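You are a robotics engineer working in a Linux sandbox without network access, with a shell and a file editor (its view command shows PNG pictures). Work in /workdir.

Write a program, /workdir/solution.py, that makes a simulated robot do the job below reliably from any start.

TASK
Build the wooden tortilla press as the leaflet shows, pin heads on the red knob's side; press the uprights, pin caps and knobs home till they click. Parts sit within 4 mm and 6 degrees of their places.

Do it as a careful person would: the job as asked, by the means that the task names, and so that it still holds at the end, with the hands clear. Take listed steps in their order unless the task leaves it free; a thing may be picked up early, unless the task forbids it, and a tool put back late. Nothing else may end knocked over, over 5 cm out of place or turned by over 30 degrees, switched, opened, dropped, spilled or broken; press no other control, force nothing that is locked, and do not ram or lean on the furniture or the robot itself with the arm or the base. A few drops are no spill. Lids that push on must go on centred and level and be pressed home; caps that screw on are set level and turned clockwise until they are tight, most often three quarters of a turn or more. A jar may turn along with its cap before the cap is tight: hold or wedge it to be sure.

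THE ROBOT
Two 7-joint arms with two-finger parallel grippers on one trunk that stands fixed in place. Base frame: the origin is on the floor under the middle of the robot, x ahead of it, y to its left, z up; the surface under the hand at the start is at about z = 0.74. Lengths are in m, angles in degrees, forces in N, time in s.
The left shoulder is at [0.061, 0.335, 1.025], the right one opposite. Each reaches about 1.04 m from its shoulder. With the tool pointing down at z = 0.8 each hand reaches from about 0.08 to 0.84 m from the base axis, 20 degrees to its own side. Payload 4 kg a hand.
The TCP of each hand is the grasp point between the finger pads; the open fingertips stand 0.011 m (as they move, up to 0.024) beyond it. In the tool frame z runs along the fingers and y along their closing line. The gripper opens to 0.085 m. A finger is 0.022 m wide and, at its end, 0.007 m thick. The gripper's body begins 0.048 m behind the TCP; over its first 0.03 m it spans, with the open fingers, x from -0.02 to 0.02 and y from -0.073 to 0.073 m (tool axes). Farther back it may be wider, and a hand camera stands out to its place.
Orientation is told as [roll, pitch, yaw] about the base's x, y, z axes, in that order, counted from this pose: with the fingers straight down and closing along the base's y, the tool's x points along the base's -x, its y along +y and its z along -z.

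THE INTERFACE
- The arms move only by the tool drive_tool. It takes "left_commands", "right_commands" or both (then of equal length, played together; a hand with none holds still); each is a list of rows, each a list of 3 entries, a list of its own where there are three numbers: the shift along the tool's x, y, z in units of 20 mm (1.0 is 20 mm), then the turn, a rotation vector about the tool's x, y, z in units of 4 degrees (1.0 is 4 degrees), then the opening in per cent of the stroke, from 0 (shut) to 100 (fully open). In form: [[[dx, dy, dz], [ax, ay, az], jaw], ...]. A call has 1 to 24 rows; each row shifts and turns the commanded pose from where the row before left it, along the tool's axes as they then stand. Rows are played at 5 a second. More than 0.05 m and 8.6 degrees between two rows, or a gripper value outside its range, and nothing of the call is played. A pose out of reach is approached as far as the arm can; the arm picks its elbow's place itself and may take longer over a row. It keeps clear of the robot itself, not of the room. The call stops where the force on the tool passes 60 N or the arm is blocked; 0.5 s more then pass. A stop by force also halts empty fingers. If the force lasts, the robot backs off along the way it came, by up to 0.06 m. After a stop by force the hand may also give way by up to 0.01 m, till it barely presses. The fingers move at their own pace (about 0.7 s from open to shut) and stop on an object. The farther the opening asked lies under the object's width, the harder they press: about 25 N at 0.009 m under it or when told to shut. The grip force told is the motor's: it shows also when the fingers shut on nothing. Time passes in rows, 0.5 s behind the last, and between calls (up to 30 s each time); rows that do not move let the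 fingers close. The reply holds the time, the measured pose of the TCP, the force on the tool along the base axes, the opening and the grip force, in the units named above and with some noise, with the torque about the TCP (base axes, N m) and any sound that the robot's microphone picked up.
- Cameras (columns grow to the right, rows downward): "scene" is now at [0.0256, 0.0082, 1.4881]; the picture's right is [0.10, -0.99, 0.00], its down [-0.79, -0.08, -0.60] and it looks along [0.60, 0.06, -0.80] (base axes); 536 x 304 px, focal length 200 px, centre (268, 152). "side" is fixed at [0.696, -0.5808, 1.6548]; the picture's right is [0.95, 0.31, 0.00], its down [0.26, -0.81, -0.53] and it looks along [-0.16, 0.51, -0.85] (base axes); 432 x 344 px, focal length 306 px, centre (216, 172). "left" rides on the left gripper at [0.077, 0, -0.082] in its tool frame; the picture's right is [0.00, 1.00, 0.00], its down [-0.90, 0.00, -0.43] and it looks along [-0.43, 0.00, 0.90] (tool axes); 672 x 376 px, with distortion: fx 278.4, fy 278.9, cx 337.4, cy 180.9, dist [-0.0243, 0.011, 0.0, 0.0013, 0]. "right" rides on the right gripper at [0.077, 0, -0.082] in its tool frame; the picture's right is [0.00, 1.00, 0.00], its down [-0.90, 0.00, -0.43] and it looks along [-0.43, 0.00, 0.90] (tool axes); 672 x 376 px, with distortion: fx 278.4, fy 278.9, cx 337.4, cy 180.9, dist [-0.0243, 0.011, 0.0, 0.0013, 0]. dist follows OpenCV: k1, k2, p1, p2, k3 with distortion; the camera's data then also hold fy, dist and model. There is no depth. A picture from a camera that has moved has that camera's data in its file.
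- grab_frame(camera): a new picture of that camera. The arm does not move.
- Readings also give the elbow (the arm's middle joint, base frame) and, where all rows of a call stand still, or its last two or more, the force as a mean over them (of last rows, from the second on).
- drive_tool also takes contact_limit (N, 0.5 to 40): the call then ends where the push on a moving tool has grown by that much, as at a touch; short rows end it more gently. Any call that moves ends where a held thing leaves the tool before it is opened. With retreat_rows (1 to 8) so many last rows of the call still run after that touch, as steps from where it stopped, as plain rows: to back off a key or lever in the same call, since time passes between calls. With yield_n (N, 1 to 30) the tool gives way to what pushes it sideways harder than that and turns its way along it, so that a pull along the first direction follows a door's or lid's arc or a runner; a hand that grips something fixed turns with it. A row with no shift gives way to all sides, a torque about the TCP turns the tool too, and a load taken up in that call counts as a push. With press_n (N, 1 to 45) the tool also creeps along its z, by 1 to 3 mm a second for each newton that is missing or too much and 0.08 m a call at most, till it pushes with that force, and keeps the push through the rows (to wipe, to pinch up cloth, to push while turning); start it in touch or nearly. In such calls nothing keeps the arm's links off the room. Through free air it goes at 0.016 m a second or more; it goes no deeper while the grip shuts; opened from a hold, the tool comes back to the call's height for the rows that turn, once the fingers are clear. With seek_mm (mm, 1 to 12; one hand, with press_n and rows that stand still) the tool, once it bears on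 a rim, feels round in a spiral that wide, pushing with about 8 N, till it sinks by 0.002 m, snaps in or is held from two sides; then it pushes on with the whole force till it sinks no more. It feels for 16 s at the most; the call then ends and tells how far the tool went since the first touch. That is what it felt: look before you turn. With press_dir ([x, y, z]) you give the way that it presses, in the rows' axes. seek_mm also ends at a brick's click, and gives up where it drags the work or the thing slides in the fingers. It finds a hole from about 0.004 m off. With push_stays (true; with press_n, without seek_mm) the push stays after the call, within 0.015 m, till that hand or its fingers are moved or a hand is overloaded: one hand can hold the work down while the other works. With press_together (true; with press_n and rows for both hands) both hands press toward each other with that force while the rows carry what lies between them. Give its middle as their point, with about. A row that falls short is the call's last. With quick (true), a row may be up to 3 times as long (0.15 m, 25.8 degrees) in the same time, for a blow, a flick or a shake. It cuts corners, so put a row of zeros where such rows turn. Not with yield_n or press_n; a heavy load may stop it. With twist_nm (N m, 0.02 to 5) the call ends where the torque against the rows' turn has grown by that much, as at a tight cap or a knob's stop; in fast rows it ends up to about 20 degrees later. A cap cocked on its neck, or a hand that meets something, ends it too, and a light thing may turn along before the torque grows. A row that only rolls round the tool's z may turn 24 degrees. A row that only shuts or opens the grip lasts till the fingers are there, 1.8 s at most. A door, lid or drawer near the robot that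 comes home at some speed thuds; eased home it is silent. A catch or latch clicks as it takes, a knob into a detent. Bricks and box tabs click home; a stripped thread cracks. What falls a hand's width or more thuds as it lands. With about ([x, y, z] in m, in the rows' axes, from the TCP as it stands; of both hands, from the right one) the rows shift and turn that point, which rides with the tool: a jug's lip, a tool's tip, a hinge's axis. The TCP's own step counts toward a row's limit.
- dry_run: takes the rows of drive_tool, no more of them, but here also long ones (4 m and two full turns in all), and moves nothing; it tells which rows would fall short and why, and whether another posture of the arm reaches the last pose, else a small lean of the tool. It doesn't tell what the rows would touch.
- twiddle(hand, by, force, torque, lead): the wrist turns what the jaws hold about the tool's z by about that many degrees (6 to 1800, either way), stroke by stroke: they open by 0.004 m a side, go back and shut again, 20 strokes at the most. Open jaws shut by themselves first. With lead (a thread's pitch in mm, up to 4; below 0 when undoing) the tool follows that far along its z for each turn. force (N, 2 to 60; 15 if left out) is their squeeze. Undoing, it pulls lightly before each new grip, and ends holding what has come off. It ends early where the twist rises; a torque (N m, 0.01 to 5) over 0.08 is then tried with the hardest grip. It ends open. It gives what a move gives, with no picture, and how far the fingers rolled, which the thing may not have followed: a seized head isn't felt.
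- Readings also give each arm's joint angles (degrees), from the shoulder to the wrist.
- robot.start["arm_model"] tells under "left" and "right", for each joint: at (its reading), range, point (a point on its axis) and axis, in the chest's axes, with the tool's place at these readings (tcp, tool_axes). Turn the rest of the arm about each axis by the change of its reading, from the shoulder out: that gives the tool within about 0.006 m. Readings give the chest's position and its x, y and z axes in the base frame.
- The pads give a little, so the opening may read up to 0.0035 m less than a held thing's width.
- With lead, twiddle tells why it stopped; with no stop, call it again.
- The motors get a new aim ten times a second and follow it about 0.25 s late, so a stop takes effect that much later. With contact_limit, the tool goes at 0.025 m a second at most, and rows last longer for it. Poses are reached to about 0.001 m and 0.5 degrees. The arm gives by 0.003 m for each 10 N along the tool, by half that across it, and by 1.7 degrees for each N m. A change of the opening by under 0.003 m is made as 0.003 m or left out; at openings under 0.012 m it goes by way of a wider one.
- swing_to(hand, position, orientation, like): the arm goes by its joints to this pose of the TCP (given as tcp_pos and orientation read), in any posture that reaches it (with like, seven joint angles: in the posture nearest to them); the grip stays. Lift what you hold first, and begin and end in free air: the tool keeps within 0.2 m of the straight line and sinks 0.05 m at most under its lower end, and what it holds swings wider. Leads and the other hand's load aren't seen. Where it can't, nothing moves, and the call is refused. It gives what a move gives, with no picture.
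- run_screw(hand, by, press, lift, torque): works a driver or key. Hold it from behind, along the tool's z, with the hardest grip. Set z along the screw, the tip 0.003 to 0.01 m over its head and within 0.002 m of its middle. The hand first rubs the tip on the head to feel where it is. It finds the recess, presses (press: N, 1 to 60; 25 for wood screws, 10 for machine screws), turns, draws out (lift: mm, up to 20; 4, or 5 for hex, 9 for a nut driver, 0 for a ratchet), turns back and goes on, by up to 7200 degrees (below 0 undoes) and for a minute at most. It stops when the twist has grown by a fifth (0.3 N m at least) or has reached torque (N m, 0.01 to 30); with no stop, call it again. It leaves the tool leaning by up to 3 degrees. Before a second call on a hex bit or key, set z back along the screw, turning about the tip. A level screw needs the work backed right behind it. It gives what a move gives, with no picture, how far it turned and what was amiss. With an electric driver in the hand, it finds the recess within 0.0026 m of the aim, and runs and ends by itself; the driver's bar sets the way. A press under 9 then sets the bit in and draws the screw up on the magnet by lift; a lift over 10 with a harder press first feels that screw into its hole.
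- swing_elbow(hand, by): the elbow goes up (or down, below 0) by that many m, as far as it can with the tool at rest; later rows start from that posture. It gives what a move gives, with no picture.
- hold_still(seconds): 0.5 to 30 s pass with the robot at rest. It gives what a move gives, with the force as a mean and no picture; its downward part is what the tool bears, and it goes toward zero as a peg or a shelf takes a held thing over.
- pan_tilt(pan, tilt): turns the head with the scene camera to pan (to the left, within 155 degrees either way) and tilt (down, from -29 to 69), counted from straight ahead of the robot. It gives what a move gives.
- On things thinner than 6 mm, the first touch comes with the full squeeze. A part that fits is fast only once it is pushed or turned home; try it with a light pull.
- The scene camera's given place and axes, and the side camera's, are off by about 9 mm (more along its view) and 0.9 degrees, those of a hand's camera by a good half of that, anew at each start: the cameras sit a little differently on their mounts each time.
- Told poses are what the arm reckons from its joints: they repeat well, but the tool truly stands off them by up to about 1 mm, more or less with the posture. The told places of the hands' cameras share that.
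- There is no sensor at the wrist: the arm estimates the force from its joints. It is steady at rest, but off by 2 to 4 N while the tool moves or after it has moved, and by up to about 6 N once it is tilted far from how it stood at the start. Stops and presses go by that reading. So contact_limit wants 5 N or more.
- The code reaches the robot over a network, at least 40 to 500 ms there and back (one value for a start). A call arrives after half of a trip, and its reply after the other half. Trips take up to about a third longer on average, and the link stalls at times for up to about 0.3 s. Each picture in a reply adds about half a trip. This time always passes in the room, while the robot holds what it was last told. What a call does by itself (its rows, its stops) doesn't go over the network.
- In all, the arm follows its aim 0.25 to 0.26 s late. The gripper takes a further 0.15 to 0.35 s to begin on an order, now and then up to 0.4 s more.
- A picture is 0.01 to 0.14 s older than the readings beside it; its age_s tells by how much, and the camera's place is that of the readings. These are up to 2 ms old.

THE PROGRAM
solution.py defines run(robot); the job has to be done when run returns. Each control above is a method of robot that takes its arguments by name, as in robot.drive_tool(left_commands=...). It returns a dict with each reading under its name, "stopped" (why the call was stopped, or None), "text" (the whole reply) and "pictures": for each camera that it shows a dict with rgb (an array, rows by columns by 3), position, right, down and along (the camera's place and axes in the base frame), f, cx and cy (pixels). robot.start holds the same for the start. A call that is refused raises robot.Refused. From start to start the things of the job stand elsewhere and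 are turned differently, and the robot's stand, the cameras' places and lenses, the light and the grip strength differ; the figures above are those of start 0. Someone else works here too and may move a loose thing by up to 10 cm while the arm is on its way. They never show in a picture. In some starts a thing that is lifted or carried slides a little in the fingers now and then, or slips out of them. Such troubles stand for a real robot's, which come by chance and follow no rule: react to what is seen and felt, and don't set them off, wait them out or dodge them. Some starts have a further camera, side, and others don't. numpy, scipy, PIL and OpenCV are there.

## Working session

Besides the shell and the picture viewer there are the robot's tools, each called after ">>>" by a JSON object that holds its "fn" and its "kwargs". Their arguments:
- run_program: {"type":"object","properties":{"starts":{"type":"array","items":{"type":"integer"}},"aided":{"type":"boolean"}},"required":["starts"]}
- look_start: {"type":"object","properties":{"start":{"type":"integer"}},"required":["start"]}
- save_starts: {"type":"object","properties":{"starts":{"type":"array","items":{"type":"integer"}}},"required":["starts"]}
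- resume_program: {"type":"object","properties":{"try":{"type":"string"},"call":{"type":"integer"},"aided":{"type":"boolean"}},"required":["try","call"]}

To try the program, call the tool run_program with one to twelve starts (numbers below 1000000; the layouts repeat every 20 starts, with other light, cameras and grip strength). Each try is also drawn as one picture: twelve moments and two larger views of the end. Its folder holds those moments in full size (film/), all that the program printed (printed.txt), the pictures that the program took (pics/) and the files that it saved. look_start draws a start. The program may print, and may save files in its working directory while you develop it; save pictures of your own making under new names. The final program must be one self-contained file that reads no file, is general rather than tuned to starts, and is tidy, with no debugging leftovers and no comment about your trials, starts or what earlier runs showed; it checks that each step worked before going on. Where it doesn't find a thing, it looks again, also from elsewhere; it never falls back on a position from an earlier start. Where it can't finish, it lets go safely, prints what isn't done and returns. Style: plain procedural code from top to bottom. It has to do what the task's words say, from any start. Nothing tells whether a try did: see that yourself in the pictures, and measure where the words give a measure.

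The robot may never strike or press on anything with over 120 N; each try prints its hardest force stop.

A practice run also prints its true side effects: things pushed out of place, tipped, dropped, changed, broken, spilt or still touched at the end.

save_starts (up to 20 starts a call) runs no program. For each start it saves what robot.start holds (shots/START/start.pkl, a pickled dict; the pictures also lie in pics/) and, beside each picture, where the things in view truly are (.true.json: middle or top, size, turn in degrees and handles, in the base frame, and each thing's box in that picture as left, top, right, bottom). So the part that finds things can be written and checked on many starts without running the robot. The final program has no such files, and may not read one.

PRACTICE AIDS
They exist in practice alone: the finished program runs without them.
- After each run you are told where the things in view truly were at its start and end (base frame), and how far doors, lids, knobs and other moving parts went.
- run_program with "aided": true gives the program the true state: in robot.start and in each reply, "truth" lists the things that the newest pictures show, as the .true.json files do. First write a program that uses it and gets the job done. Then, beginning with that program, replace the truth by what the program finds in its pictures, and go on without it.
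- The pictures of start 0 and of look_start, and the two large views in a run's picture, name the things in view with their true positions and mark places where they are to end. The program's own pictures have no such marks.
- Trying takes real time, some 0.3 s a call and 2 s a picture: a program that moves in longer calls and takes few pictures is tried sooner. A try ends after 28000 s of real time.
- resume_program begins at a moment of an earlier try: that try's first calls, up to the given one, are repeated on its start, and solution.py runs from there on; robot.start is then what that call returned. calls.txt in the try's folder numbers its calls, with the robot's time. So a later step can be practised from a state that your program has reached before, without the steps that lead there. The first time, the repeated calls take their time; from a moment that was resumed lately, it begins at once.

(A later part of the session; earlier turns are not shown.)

```bash
cd /workdir; cat p2_fit.py p3_find.py
```

```text
# ---------------------------------------------------------------- pictures and edge fitting

CAMERA_AXES = np.array([[0, 1, 0], [-0.9026, 0, -0.4305], [-0.4305, 0, 0.9026]]).T
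MOUNT = {hand: frame(CAMERA_AXES, (0.077, 0, -0.0811)) for hand in HANDS}
VIEW_SWAY = 0.0002


def make_view(hand, picture, tools, gaps):
    """A picture without lens distortion, with the places of both hands when it was taken."""
    lens = np.array([[picture["f"], 0, picture["cx"]], [0, picture.get("fy", picture["f"]), picture["cy"]], [0, 0, 1]])
    height, width = picture["rgb"].shape[:2]
    maps = cv2.initUndistortRectifyMap(lens, np.array(picture.get("dist", np.zeros(5)), float), None, lens,
                                       (width, height), cv2.CV_32FC1)
    rgb = cv2.remap(np.asarray(picture["rgb"], np.float32), *maps, cv2.INTER_CUBIC, borderMode=cv2.BORDER_REPLICATE)
    rgb = np.clip(rgb, 0, 255)
    red, green, blue = np.moveaxis(cv2.GaussianBlur(rgb, (0, 0), 0.6), 2, 0) + 15
    tones = np.dstack([np.sqrt((red + 2 * green + blue) / 400) * 2, 1.5 * np.log(red / green), 0.7 * np.log(blue / green)])
    return {"hand": hand, "lens": lens, "rgb": rgb, "tones": tones, "tools": tools, "gaps": gaps}


def camera(view):
    return view["tools"][view["hand"]] @ MOUNT[view["hand"]]


def project(view, points):
    """Pixels of points in the base frame, and the points in the camera's frame."""
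    local = carry(inv(camera(view)), points)
    return (local / np.maximum(local[..., 2:], 0.005)) @ view["lens"][:2].T, local


def inside(view, pixels, border):
    height, width = view["rgb"].shape[:2]
    return ((pixels > border) & (pixels < (width - 1 - border, height - 1 - border))).all(-1)


def hand_solids(view):
    if "hands" not in view:
        view["hands"] = [(view["tools"][hand], solid(points)) for hand in HANDS
                         for points in finger_bodies(view["gaps"][hand]) + HAND_BODIES[:1 if hand == view["hand"] else None]]
    return view["hands"]


def hidden(points, eye, bodies, grow):
    """Which points lie behind one of the placed solids, when these are grown by so much."""
    result = np.zeros(len(points), bool)
    rays = unit(points - eye)
    for pose, body in bodies:
        towards = carry(pose, body["middle"]) - eye
        near = np.flatnonzero(~result & (towards @ towards - (rays @ towards) ** 2 < (body["radius"] + abs(grow)) ** 2))
        if len(near):
            normals = body["planes"][:, :3] @ pose[:3, :3].T
            offsets = body["planes"][:, 3] - normals @ pose[:3, 3] - grow
            here, there = points[near] @ normals.T + offsets, eye @ normals.T + offsets
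            cut = here / np.where(np.abs(here - there) < 1e-12, 1e-12, here - there)
            enter = np.where(here > 0, np.where(there > 0, np.inf, cut), 0).max(1)
            result[near] = enter < np.where((there > 0) & (here <= 0), cut, 1).min(1)
    return result


def placed_solids(poses, names):
    return [(poses[name], body) for name in names for body in shape(name)["solids"]]


def visible_edges(view, name, poses):
    """Indices of the part's edge samples that the view shows."""
    part, eye = shape(name), camera(view)[:3, 3]
    towards = unit(carry(inv(poses[name]), eye) - part["at"])
    one, two = (part["n1"] * towards).sum(1), (part["n2"] * towards).sum(1)
    outline, across = one * two < 0, np.abs((part["along"] * towards).sum(1)) < 0.93
    index = np.flatnonzero(across & (outline | (part["sharp"] & (np.minimum(one, two) > 0.2))))
    points = carry(poses[name], part["at"][index])
    pixels, local = project(view, points)
    keep = inside(view, pixels, 5) & (local[:, 2] > 0.03)
    index, points = index[keep], points[keep]
    keep = ~hidden(points, eye, placed_solids(poses, [n for n in poses if n != "leaflet" or n == name]), -0.0003)
    index, points = index[keep], points[keep]
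    return index[~hidden(points, eye, hand_solids(view), 0.0012)]


def match_edges(view, points, along, reach):
    """Looks across each edge for the picture's edge: its offset in pixels, its strength, and
    how that offset changes as the point moves."""
    pixels, local = project(view, points)
    tangent = unit(project(view, points + 0.0005 * along)[0] - pixels)
    normal = tangent @ [[0, 1], [-1, 0]]
    steps = np.arange(-reach - 1.5, reach + 1.51, 0.5)
    profile = 0
    for side in (-1, 0, 1):
        spots = pixels[:, None] + steps[:, None] * normal[:, None] + side * tangent[:, None]
        profile = profile + cv2.remap(view["tones"], spots.astype(np.float32), None, cv2.INTER_LINEAR,
                                      borderMode=cv2.BORDER_REPLICATE) / 3
    slope = np.linalg.norm(profile[:, 4:] + profile[:, 3:-1] - profile[:, 1:-3] - profile[:, :-4], axis=2) / 3
    steps, before, here, after = steps[3:-3], slope[:, :-2], slope[:, 1:-1], slope[:, 2:]
    peaks = np.where((here >= before) & (here > after), here, 0)
    best = np.arange(len(points)), np.argmax(peaks * np.exp(-(steps / reach) ** 2), axis=1)
    fine = 0.25 * (before - after)[best] / np.minimum((before - 2 * here + after)[best], -1e-6)
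    scaled = normal * np.diag(view["lens"])[:2] / local[:, 2:]
    change = np.column_stack([scaled, -(scaled * local[:, :2]).sum(1) / local[:, 2]]) @ camera(view)[:3, :3].T
    return steps[best[1]] + np.clip(fine, -0.5, 0.5), peaks[best], change


def freedom(shifts, degrees, axes=np.eye(3)):
    """The twists that a fit may use, each as large as its expected error."""
    twists = np.zeros((6, 6))
    twists[:3, :3], twists[3:, 3:] = axes * shifts, axes * np.radians(degrees)
    return twists


def fit(views, poses, groups, reaches=(5, 4, 3, 2, 2, 1.5), mounts=None):
    """Moves each group of parts, given as (names, freedom), until its edges lie on those of the
    pictures. With mounts (a freedom), the cameras' seats on the hands are corrected too.
    Returns the new poses and, for each group, how many edge points were found and how many sought."""
    poses = dict(poses)
    size = 6 * len(groups) + 12 + 3 * len(views)
    total, shown = np.zeros(size), {}
    for step, reach in enumerate(reaches):
        system, pull = np.eye(size), -total
        found = np.zeros((len(groups), 2))
        pivots = [carry(poses[names[0]], shape(names[0])["middle"]) for names, _ in groups]
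        for v, view in enumerate(views):
            lens_pose = camera(view)
            seat, sway = 6 * (len(groups) + HANDS.index(view["hand"])), 6 * len(groups) + 12 + 3 * v
            for g, (names, free) in enumerate(groups):
                for name in names:
                    if step % 2 == 0:
                        shown[v, name] = visible_edges(view, name, poses)
                    index = shown[v, name]
                    if len(index) == 0:
                        continue
                    points = carry(poses[name], shape(name)["at"][index])
                    offset, strength, change = match_edges(view, points, shape(name)["along"][index] @ poses[name][:3, :3].T, reach)
                    rows = np.zeros((len(index), size))
                    rows[:, 6 * g:6 * g + 6] = np.hstack([change, np.cross(points - pivots[g], change)]) @ free
                    if mounts is not None:
                        local = change @ lens_pose[:3, :3]
                        rows[:, seat:seat + 6] = -np.hstack([local, np.cross(carry(inv(lens_pose), points), local)]) @ mounts
                    rows[:, sway:sway + 3] = change * VIEW_SWAY
                    offset = offset - rows[:, sway:sway + 3] @ total[sway:sway + 3]
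                    weight = np.clip((strength - 0.015) / 0.06, 0, 1) / (1 + (offset / (0.3 * reach)) ** 2) / reach ** 2
                    system += rows.T @ (rows * weight[:, None])
                    pull = pull + rows.T @ (weight * offset)
                    found[g] += np.sum((strength > 0.03) & (np.abs(offset) < 1)), len(index)
        change = np.linalg.solve(system, pull)
        total += change
        for g, (names, free) in enumerate(groups):
            for name in names:
                poses[name] = twisted(poses[name], free @ change[6 * g:6 * g + 6], pivots[g])
        for k, hand in enumerate(HANDS if mounts is not None else ()):
            seat = 6 * (len(groups) + k)
            MOUNT[hand] = MOUNT[hand] @ twisted(np.eye(4), mounts @ change[seat:seat + 6], np.zeros(3))
    return poses, found


# ---------------------------------------------------------------- finding parts

# Shades of each material, as middle and spread of log(r / g), log(r * b / g ** 2) and log(g),
# all counted from the table's own green.
SHADES = {
    "table": [((0.01, 0.01, -0.1), (0.035, 0.035, 0.35)), ((0.07, 0.12, 0.2), (0.025, 0.04, 0.15))],
    "wood": [((0.52, 0.34, -0.45), (0.06, 0.07, 0.3)), ((0.36, 0.40, 0.0), (0.06, 0.045, 0.2))],
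    "dark": [((0.45, 0.38, -1.0), (0.06, 0.06, 0.22)), ((0.36, 0.38, -0.7), (0.05, 0.04, 0.15))],
    "pale": [((0.31, 0.17, 0.05), (0.04, 0.04, 0.25))],
    "white": [((0.16, 0.28, 0.3), (0.035, 0.03, 0.22))],
    "brass": [((0.44, -0.32, -0.3), (0.07, 0.12, 0.35)), ((0.2, -0.05, 0.5), (0.07, 0.1, 0.17))],
    "steel": [((0.19, 0.29, -0.1), (0.04, 0.04, 0.4))],
    "red": [((1.1, 1.08, -0.8), (0.17, 0.16, 0.4))],
    "green": [((-0.52, -0.92, -0.15), (0.12, 0.2, 0.35))],
}
MATERIALS = list(SHADES)
SEARCH_CORNER, SEARCH_SIZE = np.array([0.15, -0.75]), np.array([0.95, 1.55])
SOCKETS = [shift(x, SOCKET_Y, 0) for x in SOCKET_X]
PIN_HOLES = [shift(x, -0.005, -0.022) for x in SOCKET_X[2:]]
RESTING = {"cheek": (turn(EY, 90), turn(EX, 90), np.eye(4)), "post": (turn(EY, 90), turn(EX, 90), np.eye(4)),
           "cap": (np.eye(4), turn(EX, 90), turn(EX, 180)),
           "red knob": (np.eye(4), turn(EX, 78), turn(EX, 180)), "green knob": (np.eye(4), turn(EX, 65), turn(EX, 180)),
           "long pin": (turn(EX, 86),), "short pin": (turn(EX, 85),)}
ROUND = ("cap", "red knob", "green knob", "long pin", "short pin")
FLOORED = ("base", "block", "board", "leaflet")
GREEN = {}      # hand: the table's colour as its camera last saw it


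def likeness(view):
    """For each material, how well each pixel suits it, from 0 to 1."""
    if "likeness" not in view:
        logs = np.log(cv2.GaussianBlur(view["rgb"], (0, 0), 0.8) + 8)
        tint = np.dstack([logs[..., 0] - logs[..., 1], logs[..., 0] + logs[..., 2] - 2 * logs[..., 1], logs[..., 1]])
        green = tint[(tint[..., 0] < -0.05) & (tint[..., 0] > -0.35) & (tint[..., 1] < -0.12) & (tint[..., 2] > 3.9)]
        if len(green) > 0.06 * tint[..., 0].size or view["hand"] not in GREEN:
            GREEN[view["hand"]] = np.median(green, axis=0) if len(green) else np.median(tint, axis=(0, 1))
        tint -= GREEN[view["hand"]]
        off = [np.min([(((tint - np.float32(middle)) / np.float32(spread)) ** 2).sum(2) for middle, spread in shades], axis=0)
               for shades in SHADES.values()]
        view["likeness"] = (1 / (1 + (np.array(off) / 10) ** 2)).astype(np.float16)
    return view["likeness"]


def paint(canvas, view, corners, value):
    pixels, local = project(view, corners)
    if local[:, 2].max() > 0.02:
        cv2.fillConvexPoly(canvas, cv2.convexHull(np.clip(pixels, -9999, 9999).round().astype(np.int32)), value)


def expected(view, poses, level=9.0):
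    """The material that each pixel should show, as far as things are known; -1 where it tells nothing,
    as on the hands and on things above the level."""
    canvas = np.full(view["rgb"].shape[:2], -1 if "outline" in TABLE else 0, np.int16)
    if "outline" in TABLE:
        outline = TABLE["outline"]
        rim = np.linspace(outline, np.roll(outline, 1, axis=0), 30).reshape(-1, 3)
        ahead = project(view, rim)[1][:, 2] > 0.03
        if ahead.any():
            paint(canvas, view, rim[ahead], 0)
    for height, name in sorted((carry(pose, shape(n)["middle"])[2] * (n != "leaflet"), n) for n, pose in poses.items()):
        value = -1 if name == "leaflet" or height > level else MATERIALS.index(shape(name)["colour"])
        for body in shape(name)["solids"]:
            paint(canvas, view, carry(poses[name], body["corners"]), value)
    for pose, body in hand_solids(view):
        paint(canvas, view, carry(pose, body["corners"]), -1)
    return canvas


def evidence(view, colour, poses, level=9.0):
    """For each pixel, how much better the colour explains it than what is known; and whether it tells at all."""
    known, like = expected(view, poses, level), likeness(view)
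    lead = like[MATERIALS.index(colour)].astype(np.float32) - np.take_along_axis(like, np.maximum(known, 0)[None], 0)[0]
    return np.dstack([lead * (known >= 0), known >= 0]).astype(np.float32)


def from_above(views, maps, corner, cells, cell, levels):
    """The mean of the views' maps over a level grid, taken at each of the heights."""
    total = 0
    for view, image in zip(views, maps):
        lens = view["lens"] @ inv(camera(view))[:3]
        for z in levels:
            warp = lens @ [[0, cell, corner[0]], [cell, 0, corner[1]], [0, 0, z], [0, 0, 1]]
            ahead = warp[2, 0] * np.arange(cells[1]) + warp[2, 1] * np.arange(cells[0])[:, None] + warp[2, 2] > 0.03
            total = total + ahead[..., None] * cv2.warpPerspective(image, warp, (cells[1], cells[0]),
                                                                   flags=cv2.INTER_LINEAR | cv2.WARP_INVERSE_MAP)
    return total[..., 0] / (total[..., 1] + 0.3 * len(levels))


def find_table(views):
    """Notes the outline of the green top."""
    TABLE.pop("outline", None)
    maps = [np.dstack([likeness(view)[0] * (expected(view, {}) == 0), expected(view, {}) == 0]).astype(np.float32) for view in views]
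    green = from_above(views, maps, SEARCH_CORNER, (SEARCH_SIZE / 0.004).astype(int), 0.004, [TABLE["z"]]) > 0.4
    green = cv2.morphologyEx(green.astype(np.uint8), cv2.MORPH_OPEN, np.ones((5, 5)))
    hull = cv2.convexHull(np.argwhere(green).astype(np.int32))[:, 0] * 0.004 + SEARCH_CORNER
    TABLE["outline"] = np.column_stack([hull, np.full(len(hull), TABLE["z"])])


def footprint(name, pose, cell):
    """A template of what the part covers from above, about its middle, with a rim that counts against it."""
    half = int(np.linalg.norm(shape(name)["size"]) / 2 / cell) + 4
    mask = np.zeros((2 * half + 1, 2 * half + 1), np.uint8)
    for body in shape(name)["solids"]:
        cells = ((body["corners"] - shape(name)["middle"]) @ pose[:2, :3].T / cell + half)[:, ::-1]
        cv2.fillConvexPoly(mask, cv2.convexHull((cells * 16).round().astype(np.int32)), 1, shift=4)
    return (1.3 * mask - 0.3 * cv2.dilate(mask, np.ones((5, 5)))).astype(np.float32) / mask.sum()


def patches(views, maps, zone):
    """The boxes around the largest spots where the colour shows, within the zone."""
    cells = np.ceil((zone[1] - zone[0]) / 0.005).astype(int)
    lead = np.max([from_above(views, maps, zone[0], cells, 0.005, [TABLE["z"] + z]) for z in (0.012, 0.04)], axis=0)
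    spots = (cv2.blur(lead.astype(np.float32), (2, 2)) > 0.17).astype(np.uint8)
    count, labels, boxes, _ = cv2.connectedComponentsWithStats(cv2.dilate(spots, np.ones((9, 9))))
    weights = np.bincount(labels.ravel(), (spots * lead).ravel(), count)
    return [zone[0] + 0.005 * np.array([[i, j], [i + rows, j + columns]])
            for j, i, columns, rows, _ in boxes[1:][np.argsort(-weights[1:])[:4]]]


def guesses(name, views, maps, top, zone, count):
    """Poses in which the part would rest on something and cover the most of its colour."""
    part, found = shape(name), []
    cell = 0.005 if part["size"][:2].min() > 0.1 else 0.0025
    for corner, far in [zone] if name in FLOORED else patches(views, maps, zone):
        cells = np.ceil((far - corner) / cell).astype(int)
        spots = corner + cell * np.indices(cells).transpose(1, 2, 0)
        support = cv2.medianBlur(height_at(top, spots), 5)
        for rest in RESTING.get(kind(name), [np.eye(4)]):
            corners = (part["corners"] - part["middle"]) @ rest[:3, :3].T
            under, height = -corners[:, 2].min(), np.ptp(corners[:, 2])
            plain = kind(name) in ROUND and abs(rest[2, 2]) > 0.99
            yaws = np.linspace(0, 360, 1 if plain else 2 * int(np.clip(np.ptp(corners[:, :2]) * 200, 12, 45)), endpoint=False)
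            yaws = yaws[np.abs(yaws - 270) < 45] if name == "leaflet" else yaws
            turned = [turn(EZ, yaw) @ rest for yaw in yaws]
            for level in TABLE["z"] + np.array([0.002, 0.03, 0.06]):
                carried = np.abs(support - level) < 0.015
                if not carried.any():
                    continue
                shares = np.array([0.0] if name == "leaflet" else [0.3] if name == "plate" else [0.3, 0.6, 0.9])
                lead = from_above(views, maps, corner, cells, cell, level + height * shares).astype(np.float32)
                scores = carried * np.array([cv2.filter2D(lead, -1, footprint(name, pose, cell), borderType=cv2.BORDER_CONSTANT)
                                             for pose in turned])
                for _ in range(count):
                    k, i, j = np.unravel_index(scores.argmax(), scores.shape)
                    place = frame(at=np.append(spots[i, j], support[i, j] + under))
                    found.append((scores[k, i, j] * np.sqrt(np.prod(np.ptp(corners[:, :2], axis=0))),
                                  place @ turned[k] @ frame(at=-part["middle"])))
                    scores[np.abs((yaws - yaws[k] + 180) % 360 - 180) < 22, max(i - 4, 0):i + 5, max(j - 4, 0):j + 5] = 0
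    found.sort(key=lambda f: -f[0])
    return [pose for score, pose in found[:2 * count] if score > 0.3 * max(found[0][0], 0.002)]


def seats(name, poses):
    """Poses in which the part would stand in the socket block."""
    if "block" not in poses:
        return []
    if name in PIN_SHAFT:
        return [poses["block"] @ hole @ shift(0, 0, PIN_SHAFT[name]) for hole in PIN_HOLES]
    return [poses["block"] @ socket for socket in SOCKETS] if kind(name) in ("cheek", "post") else []


def coverage(name, pose, views, maps):
    """The mean evidence for the part's colour inside its outline."""
    total = np.zeros(2)
    for view, image in zip(views, maps):
        mask = np.zeros(image.shape[:2], np.uint8)
        for body in shape(name)["solids"]:
            paint(mask, view, carry(pose, body["corners"]), 1)
        total += image[mask > 0].sum(0)
    return total[0] / (total[1] + 30)


def slack(name, pose):
    """How far a part that was found by its colour may yet have to move."""
    if name == "lever":
        return freedom((0.004, 0.005, 0.002), (1, 5, 2), pose[:3, :3])
    if name in FLOORED:
        return freedom((0.005, 0.005, 0), (0, 0, 3))
    if name == "plate":
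        return freedom((0.005, 0.005, 0.001), (0.3, 0.3, 3))
    return freedom((0.004, 0.004, 0.001), (1.5, 1.5, 8))


def with_riders(name, pose):
    """The part's pose, and for the base those of all that is built on it."""
    return {name: pose, **{rider: pose @ seat for rider, seat in BUILT.items() if name == "base"}}


def judge(name, pose, views, maps, poses, reaches, free=None, trust=0.4):
    """Fits the part from this pose on; returns how well it then suits the pictures, its name and the pose.
    The trust is what its edges count for where its colour says nothing either way."""
    group = with_riders(name, pose)
    fitted, ((hits, count),) = fit(views, {**poses, **group}, [(list(group), slack(name, pose) if free is None else free)], reaches)
    quality = hits / max(count, 1) * hits / (hits + 10)
    if shape(name)["colour"] != "steel":    # steel mirrors what is around it
        quality *= np.clip(trust + 2 * coverage(name, fitted[name], views, maps), 0, 1)
    return quality, name, fitted[name]


def search(names, views, poses, zone, reaches=(5, 4, 3, 2, 1.5, 1.5), count=8):
    """The best find of any one of the named parts within the zone: its quality, name and pose."""
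    finds, top = [(0, None, None)], heights({} if names[0] in FLOORED else poses)
    for name in {kind(n): n for n in names[::-1]}.values():
        maps = [evidence(view, shape(name)["colour"], poses) for view in views]
        finds += [judge(name, pose, views, maps, poses, reaches) for pose in seats(name, poses)]
        if name not in PIN_SHAFT or max(find[0] for find in finds) < 0.6:
            for pose in guesses(name, views, maps, top, zone, count):
                quality, _, pose = (1, name, pose) if name == "leaflet" else judge(name, pose, views, maps, poses, reaches)
                finds.append((quality * (0.75 if shape(name)["colour"] != "dark" and pose[2, 2] < 0.9 else 1), name, pose))
    return max(finds, key=lambda find: find[0])


def refit(name, views, poses, starts, free=None):
    """The quality and the pose of the part's best fit from any of these poses on."""
    others = {n: pose for n, pose in poses.items() if n not in with_riders(name, starts[0])}
    maps = [evidence(view, shape(name)["colour"], others, carry(starts[0], shape(name)["middle"])[2] + 0.002) for view in views]
    fits = [judge(name, pose, views, maps, others, reaches, free, 0.8)
            for pose in starts for reaches in ((4, 3, 2, 1.5, 1.5), (10, 7, 5, 3, 2, 1.5, 1.5))]
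    return max(fits, key=lambda f: f[0])[::2]


def look_alikes(name, pose):
    """The pose, and those that the part's outline can hardly be told from."""
    middle = carry(pose, shape(name)["middle"])
    return [frame(at=middle) @ turn(EZ, yaw) @ frame(at=-middle) @ pose @ turn(EY, roll)
            for yaw in (0, 180) for roll in ((0, 90, -90) if name == "lever" else (0,))]
```

```bash
cd /workdir; cat p4_arm.py
```

```text
# ---------------------------------------------------------------- what is known

NOW = {}        # the robot and its latest readings
ARM = {}        # each arm's joints
PARTS = {}      # the pose of every part that is not in a hand
HELD = {}       # hand: (part, its pose in the tool frame)
BUILT = {}      # the parts on the base, and their poses in its frame
HOME = []       # the parts that are fully in their places, in the order of the steps
TABLE = {"z": 0.74}


def need(condition, trouble):
    if not condition:
        raise RuntimeError(trouble)


def act(control, **arguments):
    NOW.update(getattr(NOW["robot"], control)(**arguments))
    NOW["clicked"] = NOW.get("clicked") or any(line.startswith("heard") and ("snap" in line or "click" in line)
                                               for line in NOW["text"].splitlines())
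    return NOW


def tool(hand):
    rotation = Rotation.from_euler("xyz", NOW[hand + "_orientation"], degrees=True).as_matrix()
    return frame(rotation @ TOOL_DOWN, NOW[hand + "_tcp_pos"])


def gap(hand):
    return NOW[hand + "_finger_gap"]


def force(hand):
    return np.array(NOW[hand + "_force"])


def joints(hand):
    return np.radians(NOW[hand + "_joint angles"])


def load(hand):
    return HELD[hand][0] if hand in HELD else None


def world():
    return {**PARTS, **{name: tool(hand) @ grip for hand, (name, grip) in HELD.items()}}


def snap(hand):
    drive(hand, [], rest=1)
    picture = act("grab_frame", camera=hand)["pictures"][hand]
    tools = {h: tool(h) for h in HANDS}
    axes = np.array([picture["right"], picture["down"], picture["along"]]).T
    tools[hand][:3, :3] = Rotation.from_matrix(axes @ CAMERA_AXES.T).as_matrix()
    return make_view(hand, picture, tools, {h: gap(h) for h in HANDS})


# ---------------------------------------------------------------- the arms' joints

UPPER_ARM, FOREARM, WRIST = 0.4208, 0.3143, 0.3095
SWIVELS = np.radians(np.arange(-40, 81, 10))


def load_arms(start):
    chest = frame(np.array(start["chest axes"]).T, start["chest position"])
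    for hand in HANDS:
        told = start["arm_model"][hand]
        point, axis = carry(chest, np.array(told["point"])), unit(np.array(told["axis"]) @ chest[:3, :3].T)
        ARM[hand] = {"at": np.radians(told["at"]), "range": np.radians(told["range"]), "point": point, "axis": axis,
                     "tool": chest @ frame(np.array(told["tool_axes"]).T, told["tcp"]),
                     "shoulder": np.append(point[0, :2], point[1, 2]), "sense": np.sign(axis[0, 2]),
                     "side": 1 if hand == "left" else -1}


def forward(hand, angles):
    """For rows of joint angles: the tool's rotation and place, each joint's axis and place."""
    arm, axes, points = ARM[hand], [], []
    rotation, offset = np.tile(np.eye(3), (len(angles), 1, 1)), 0
    for j in range(7):
        axes.append(rotation @ arm["axis"][j])
        points.append(rotation @ arm["point"][j] + offset)
        rotation = rotation @ Rotation.from_rotvec(np.outer(angles[:, j] - arm["at"][j], arm["axis"][j])).as_matrix()
        offset = points[-1] - rotation @ arm["point"][j]
    return rotation @ arm["tool"][:3, :3], rotation @ arm["tool"][:3, 3] + offset, np.stack(axes, 1), np.stack(points, 1)


def follow(hand, angles, paths):
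    """The joint angles along each path, with the least joint motion, as the robot moves them."""
    track = []
    for goal in paths.transpose(1, 0, 2, 3):
        for _ in range(3):
            rotation, place, axes, points = forward(hand, angles)
            error = np.hstack([goal[:, :3, 3] - place, rotvec(goal[:, :3, :3] @ rotation.transpose(0, 2, 1))])
            jacobian = np.concatenate([np.cross(axes, place[:, None] - points), axes], axis=2)
            step = jacobian @ np.linalg.solve(jacobian.transpose(0, 2, 1) @ jacobian + 2e-5 * np.eye(6), error[..., None])
            angles = angles + np.clip(step[..., 0], -0.4, 0.4)
        track.append(np.where(np.abs(error).max(1, keepdims=True) < 0.003, angles, 9.0))
    return np.stack(track, 1)


def strain(hand, angles):
    """A cost for joints near their ends; infinite where they pass them."""
    low, high = ARM[hand]["range"].T
    margin = np.degrees(np.minimum(angles - low, high - angles)) - (0, 15, 0, 8, 0, 0, 0)
    cost = (np.maximum(0, 1 - margin / (20, 20, 20, 20, 20, 12, 20)) ** 2).sum(-1)
    return np.where(margin.min(-1) > 2, cost, np.inf)


def postures(hand, poses):
    """Joint angles that reach each pose, for every swivel of the elbow and both ways of the wrist, and their costs."""
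    def angle(a, b, about):
        return np.arctan2((np.cross(a, b) * about).sum(-1), (a * b).sum(-1))

    arm = ARM[hand]
    along, across = poses[:, None, :3, 2], poses[:, None, :3, 1]
    line = poses[:, None, :3, 3] - WRIST * along - arm["shoulder"]
    span = np.linalg.norm(line, axis=-1, keepdims=True)
    ahead = (span ** 2 + UPPER_ARM ** 2 - FOREARM ** 2) / (2 * span)
    outward = unit(np.cross(EZ, line))
    bulge = np.cos(SWIVELS)[:, None] * np.cross(unit(line), outward) + np.sin(SWIVELS)[:, None] * outward * arm["side"]
    upper = unit(ahead * unit(line) + np.sqrt(np.maximum(UPPER_ARM ** 2 - ahead ** 2, 1e-8)) * bulge)
    fore = unit(line - UPPER_ARM * upper)
    shoulder, elbow, wrist = unit(np.cross(EZ, upper)), unit(np.cross(upper, fore)), unit(np.cross(fore, along))
    angles = np.stack([angle(EY, shoulder, EZ) * arm["sense"], angle(EZ, upper, shoulder),
                       -angle(shoulder, elbow, upper) * arm["sense"], angle(upper, fore, elbow),
                       -angle(elbow, wrist, fore) * arm["sense"], angle(fore, along, wrist),
                       -angle(wrist, -across, along) * arm["sense"]], axis=-1)
    flipped = angles * (1, 1, 1, 1, 1, -1, 1) - np.pi * np.sign(angles) * (0, 0, 0, 0, 1, 0, 1)
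    angles = np.concatenate([angles, flipped], axis=1)
    awkward = 0.25 * (np.tile(SWIVELS, 2) - 0.3) ** 2 + 0.3 * (angles[..., 5] < 0) + np.exp(-(angles[..., 5] / 0.3) ** 2)
    return angles, np.where(span[..., 0] < UPPER_ARM + FOREARM, strain(hand, angles) + awkward, np.inf)


# ---------------------------------------------------------------- free space

CELL, MAP_CORNER, MAP_CELLS = 0.0015, np.array([0.0, -0.9]), (800, 1200)
MARGINS = (0.0015, 0.0045, 0.009, 0.018)
CLOUDS = {}


def heights(poses):
    """The height of the table and of the given parts, over a grid."""
    top = np.full(MAP_CELLS, TABLE["z"], np.float32)
    for pose, body in placed_solids(poses, poses):
        cells = (carry(pose, body["corners"])[:, :2] - MAP_CORNER) / CELL
        (i0, j0), (i1, j1) = np.clip([cells.min(0), cells.max(0) + 2], 0, MAP_CELLS).astype(int)
        x, y = np.arange(i0, i1)[:, None] * CELL + MAP_CORNER[0], np.arange(j0, j1) * CELL + MAP_CORNER[1]
        low, high = np.full((i1 - i0, j1 - j0), -9.0), np.full((i1 - i0, j1 - j0), 9.0)
        for plane in body["planes"] @ inv(pose):
            level = -(plane[0] * x + plane[1] * y + plane[3]) / (plane[2] if abs(plane[2]) > 1e-6 else 1e-6)
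            low, high = (np.maximum(low, level), high) if plane[2] < -1e-6 else (low, np.minimum(high, level))
        top[i0:i1, j0:j1] = np.maximum(top[i0:i1, j0:j1], np.where(high >= low, high, 0))
    return top


def height_at(top, points):
    i, j = (np.clip((points[..., k] - MAP_CORNER[k]) / CELL + 0.5, 0, MAP_CELLS[k] - 1).astype(np.int32) for k in (0, 1))
    return top[i, j]


def ground(without=None):
    """Height maps of all parts but one, widened by each of the margins."""
    top = heights({name: pose for name, pose in world().items() if name != without})
    if "board" in PARTS:
        i, j = ((PARTS["board"][:2, 3] + (-0.08, 0.22) - MAP_CORNER) / CELL).astype(int)
        top[i:, j:] = np.maximum(top[i:, j:], TABLE["z"] + 0.22)    # other people's things, beside the parts board
    maps = []
    for before, margin in zip((0,) + MARGINS, MARGINS):
        width = 2 * round((margin - before) / CELL) + 1
        top = cv2.dilate(top, cv2.getStructuringElement(cv2.MORPH_ELLIPSE, (width, width)))
        maps.append(top)
    return maps


def hand_cloud(opening):
    """Points on the fingers, and on the rest of the hand, in the tool frame."""
    key = round(opening, 3)
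    if key not in CLOUDS:
        fingers = [solid(points) for points in finger_bodies(key)]
        CLOUDS[key] = skin(fingers[:4], 0.003), np.vstack([skin(fingers[4:], 0.008), HAND_SKIN])
    return CLOUDS[key]


def part_cloud(name):
    if kind(name) not in CLOUDS:
        CLOUDS[kind(name)] = skin(shape(name)["solids"], 0.008 if kind(name) == "plate" else 0.004)
    return CLOUDS[kind(name)]


HAND_SKIN = skin([solid(points) for points in HAND_BODIES], 0.012)


def headroom(top, poses, cloud):
    """For each pose, how far the cloud's lowest point is over the height map."""
    result = np.zeros(len(poses))
    for k in range(0, len(poses), 200):
        some = poses[k:k + 200].astype(np.float32)
        points = (some[:, :3, :3] @ cloud.T.astype(np.float32) + some[:, :3, 3:]).transpose(0, 2, 1)
        result[k:k + 200] = (points[..., 2] - height_at(top, points)).min(1)
    return result


def crowding(maps, poses, opening):
    """A cost for a hand that comes near to things; infinite where it would touch them."""
    fingers, body = hand_cloud(opening)
    total = np.zeros(len(poses))
    for cloud, levels, prices in ((body, maps[1:], (1.0, 0.35, 0.0)), (fingers, maps[:3], (0.8, 0.3, 0.0))):
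        cost, alive = np.full(len(poses), np.inf), np.flatnonzero(np.isfinite(total))
        for level, (top, price) in enumerate(zip(levels, prices)):
            alive = alive[headroom(top, poses[alive], cloud) > (0.003 + 0.004 * level if cloud is body else 0.0007)]
            cost[alive] = price
        total += cost
    return total


def limb(tool_poses, elbows):
    """Balls that cover a hand and its forearm: their middles for each pose, and their radii."""
    balls = np.array([[0, 0, 0, 0.03], [0, 0.035, -0.06, 0.042], [0, -0.035, -0.06, 0.042], [0.08, 0, -0.1, 0.027],
                      [0.05, 0, -0.156, 0.055]] + [[0, 0, -z, 0.052] for z in np.linspace(0.11, WRIST, 5)])
    hand = balls[:, :3] @ tool_poses[:, :3, :3].transpose(0, 2, 1) + tool_poses[:, None, :3, 3]
    forearm = hand[:, -1:] + np.linspace(0.2, 1, 5)[:, None] * (elbows[:, None] - hand[:, -1:])
    return np.hstack([hand, forearm]), np.append(balls[:, 3], np.full(5, 0.055))


def arms_apart(one, other):
    (a, a_radius), (b, b_radius) = one, other
    return (np.linalg.norm(a[:, :, None] - b[:, None], axis=-1) - a_radius[:, None] - b_radius).min((1, 2))


def resting_limb(hand):
    return limb(tool(hand)[None], np.array([NOW[hand + "_elbow"]]))


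# ---------------------------------------------------------------- moving

def line(a, b, step=0.04, degrees=8.0):
    """Poses from a (left out) to b."""
    distance, angle = apart(a, b)
    shares = np.linspace(0, 1, int(max(distance / step, angle / degrees)) + 2)[1:]
    about = rotvec(a[:3, :3].T @ b[:3, :3])
    return [frame(a[:3, :3] @ Rotation.from_rotvec(about * s).as_matrix(), a[:3, 3] + (b[:3, 3] - a[:3, 3]) * s) for s in shares]


def chain(poses, step=0.04):
    return [poses[0]] + [pose for a, b in zip(poses, poses[1:]) for pose in line(a, b, step)]


def rows_along(start, path, jaw):
    return [[list(a[:3, :3].T @ (b[:3, 3] - a[:3, 3]) / 0.02), list(np.degrees(rotvec(a[:3, :3].T @ b[:3, :3])) / 4), jaw]
            for a, b in zip([start] + list(path), path)]


def jaw(hand):
    return NOW.get(hand + " jaw", 100.0)


def still_rows(hand, count):
    return [[[0, 0, 0], [0, 0, 0], jaw(hand)]] * count


def drive(hand, path, rest=0, **options):
    """Plays the path, and so many still rows behind it; tells whether it ran to its end."""
    rows = rows_along(tool(hand), list(path), jaw(hand)) + still_rows(hand, rest)
    for k in range(0, len(rows), 24):
        if act("drive_tool", **{hand + "_commands": rows[k:k + 24]}, **options)["stopped"]:
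            return False
    return True


def slide(hand, goal, step=0.03, **options):
    return drive(hand, line(tool(hand), goal, step), **options)


def settle(hand, goal):
    """Takes up the last millimetre that friction and load leave."""
    for _ in range(3):
        distance, angle = apart(tool(hand), goal)
        if distance < 0.0004 and angle < 0.3:
            break
        slide(hand, goal, rest=2)


def set_jaws(hand, opening):
    NOW[hand + " jaw"] = float(np.clip(opening / STROKE * 100, 0, 100))
    drive(hand, [], rest=3)


def wrist_span(hand, pose):
    return pose[:3, 3] - WRIST * pose[:3, 2] - ARM[hand]["shoulder"]


def within_reach(hand, pose, least, most):
    """The pose, moved level towards or from the shoulder till the wrist is within these distances of it."""
    out = wrist_span(hand, pose)
    flat = np.linalg.norm(out[:2])
    return moved(pose, out * (1, 1, 0) * (np.clip(flat, *np.sqrt(np.maximum(np.square([least, most]) - out[2] ** 2, (0, 0.1)))) / flat - 1))


def flight(hand, a, b, long_way, maps, cloud):
    """A path from a to b that rises clear of everything, rolling the tool the short or the long way round."""
    lean = np.cross(a[:3, 2], b[:3, 2])
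    lean = unit(lean) * np.arctan2(np.linalg.norm(lean), a[:3, 2] @ b[:3, 2])
    roll = rotvec(a[:3, :3].T @ Rotation.from_rotvec(-lean).as_matrix() @ b[:3, :3])[2]
    roll -= long_way * np.copysign(2 * np.pi, roll)
    count = int(max(apart(a, b)[0] / 0.035, np.degrees(np.hypot(roll, np.linalg.norm(lean))) / 7.5)) + 2
    level = [frame(Rotation.from_rotvec(lean * s).as_matrix() @ a[:3, :3] @ turn(EZ, np.degrees(roll) * s)[:3, :3],
                   a[:3, 3] + (b[:3, 3] - a[:3, 3]) * s) for s in np.linspace(0, 1, count)]
    spans = [np.linalg.norm(wrist_span(hand, pose)) for pose in (a, b)]
    for lift in np.arange(0, 0.33, 0.02):
        floor = min(a[2, 3], b[2, 3]) + lift
        raised = [within_reach(hand, moved(p, EZ * max(0, floor - p[2, 3])), min(0.42, *spans), max(0.705, *spans)) for p in level]
        if headroom(maps[-1], np.array(raised), cloud).min() > 0.022:
            path = [a] + raised[:1] * 2 * bool(lift) + raised[1:] + raised[-1:] * bool(lift) + [b]
            return chain(path, 0.045)[1:]
    return None


def path_cost(hand, angles, path, work):
    """What it costs the arm to play the path, and the work behind it, from these joint angles."""
    poses = np.array(list(path) + list(work))
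    track = follow(hand, angles[None], poses[None])[0]
    costs = strain(hand, track)
    if not np.isfinite(costs).all():
        return np.inf
    elbows = forward(hand, track)[3][:, 3]
    room = arms_apart(limb(poses, elbows), resting_limb(OTHER[hand]))
    if room.min() < min(0.012, room[0] - 0.002) or elbows[:, 2].min() < TABLE["z"] + 0.24:
        return np.inf
    singular = np.exp(-(track[len(path):, 5] / 0.25) ** 2).max()
    return costs[len(path):].max() + 0.3 * costs.max() + singular + 0.006 * len(path)


def passes_dry_run(hand, path):
    kept = [path[k] for k in np.unique(np.linspace(0, len(path) - 1, 24).round().astype(int))]
    try:
        reply = NOW["robot"].dry_run(**{hand + "_commands": rows_along(tool(hand), kept, jaw(hand))})
    except NOW["robot"].Refused:
        return False
    return hand + " hand would fall short" not in reply


def station(hand, pose, yaw=0):
    """A pose like this one but more upright, high up before the arm's own shoulder, where it can swing freely."""
    excess = np.degrees(np.arccos(np.clip(-pose[2, 2], -1, 1))) - 25
    rotation = (turn(EZ, yaw) @ turn(np.cross(EZ, pose[:3, 2]), max(excess, 0)) @ pose)[:3, :3]
    return frame(rotation, np.array([0.44, 0.30 * ARM[hand]["side"], TABLE["z"] + 0.33]) + 0.17 * rotation[:, 2] * (1, 1, 0))


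def swing(hand, work, maps, cloud, to_beat):
    """Changes the arm's posture at its station for one that suits the work, if that costs less than to_beat."""
    there = station(hand, work[0])
    aways = (flight(hand, tool(hand), station(hand, tool(hand), yaw), False, maps, cloud) for yaw in (0, 50, -50, 100, -100))
    away = next((path for path in aways if path and np.isfinite(path_cost(hand, joints(hand), path[:-1], path[-1:]))), None)
    back = flight(hand, work[0], there, False, maps, cloud)
    if away is None or back is None:
        return False
    angles, costs = postures(hand, work[-1][None])
    seeds = angles[0][[k for k in np.argsort(costs[0])[:8] if np.isfinite(costs[0, k])]]
    if len(seeds) == 0:
        return False
    starts = follow(hand, seeds, np.array([work[::-1] + back] * len(seeds)))[:, -1]
    prices = [path_cost(hand, start, back[::-1], work) for start in starts]
    if not min(prices) + 0.7 < to_beat:
        return False
    drive(hand, away)
    try:
        act("swing_to", hand=hand, position=list(there[:3, 3]), like=list(np.degrees(starts[np.argmin(prices)])),
            orientation=list(Rotation.from_matrix(there[:3, :3] @ TOOL_DOWN).as_euler("xyz", degrees=True)))
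    except NOW["robot"].Refused:
        pass
    return True


def go(hand, poses, maps=None):
    """Takes the tool over everything to the first pose, in a posture that also reaches the others."""
    maps = maps or ground(load(hand))
    cloud = np.vstack(hand_cloud(gap(hand)) + ((carry(HELD[hand][1], part_cloud(HELD[hand][0])),) if hand in HELD else ()))
    work = chain(list(poses), 0.02)
    for may_swing in (True, False):
        paths = [flight(hand, tool(hand), work[0], long_way, maps, cloud) for long_way in (False, True)]
        options = sorted(((path_cost(hand, joints(hand), path, work), path) for path in paths if path), key=lambda o: o[0])
        best = options[0][0] if options else np.inf
        if may_swing and best > 0.9 and swing(hand, work, maps, cloud, best):
            continue
        for cost, path in options:
            if np.isfinite(cost) and passes_dry_run(hand, path + work):
                drive(hand, path, rest=1)
                distance, angle = apart(tool(hand), work[0])
                return distance < 0.008 and angle < 3
        if not (may_swing and np.isfinite(best) and swing(hand, work, maps, cloud, np.inf)):
            break
    return False


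def park(hand):
    place = np.array([0.26, 0.56 * ARM[hand]["side"], TABLE["z"] + 0.31])
    if np.linalg.norm(tool(hand)[:3, 3] - place) > 0.03:
        poses = np.array([frame(at=place) @ turn(EZ, yaw) @ frame(TOOL_DOWN) for yaw in range(0, 360, 30)])
        go_to_best(hand, poses, np.zeros(len(poses)))


def go_to_best(hand, poses, costs):
    """Goes to one of the poses: a cheap one that suits the arm and isn't far from how it stands."""
    maps = ground()
    angles, prices = postures(hand, poses)
    costs = costs + (prices + 0.12 * np.abs(angles - joints(hand)).sum(-1)).min(1)
    order = np.array([k for k in np.argsort(costs)[:300] if np.isfinite(costs[k])], int)
    order = order[headroom(maps[-1], poses[order], np.vstack(hand_cloud(gap(hand)))) > 0.015]
    order = order[arms_apart(limb(poses[order], poses[order, :3, 3] - WRIST * poses[order, :3, 2]), resting_limb(OTHER[hand])) > 0.03]
    return any(go(hand, [poses[k]], maps) for k in order[:4])


def view_poses(hand, target, distance, direction=-EZ):
    """Tool poses from which the camera sees the target, clear of the fingers, and how far each is off the direction."""
    rays = unit(np.array([direction + tilt * (np.cos(a) * EX + np.sin(a) * EY) for tilt in (0.2, 0.45, 0.8)
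                          for a in np.radians(np.arange(0, 360, 45))] + [direction]))
    poses, costs = [], []
    for row in (-0.3, -0.1, 0.1):
        sight = MOUNT[hand][:3, :3] @ unit(np.array([0, row, 1]))
        for ray in rays:
            aligned = frame(Rotation.align_vectors([ray], [sight])[0].as_matrix())
            for roll in range(0, 360, 30):
                poses.append(frame(at=target - distance * ray) @ turn(ray, roll) @ aligned @ frame(at=-MOUNT[hand][:3, 3]))
                costs.append(6 * (1 - ray @ unit(direction)) + abs(row + 0.1))
    return np.array(poses), np.array(costs)


def look(hand, target, distance, direction=-EZ):
    """A picture of the target from about that distance and direction, or None if the arm can't get there."""
    if not go_to_best(hand, *view_poses(hand, target, distance, direction)):
        return None
    return snap(hand)
```

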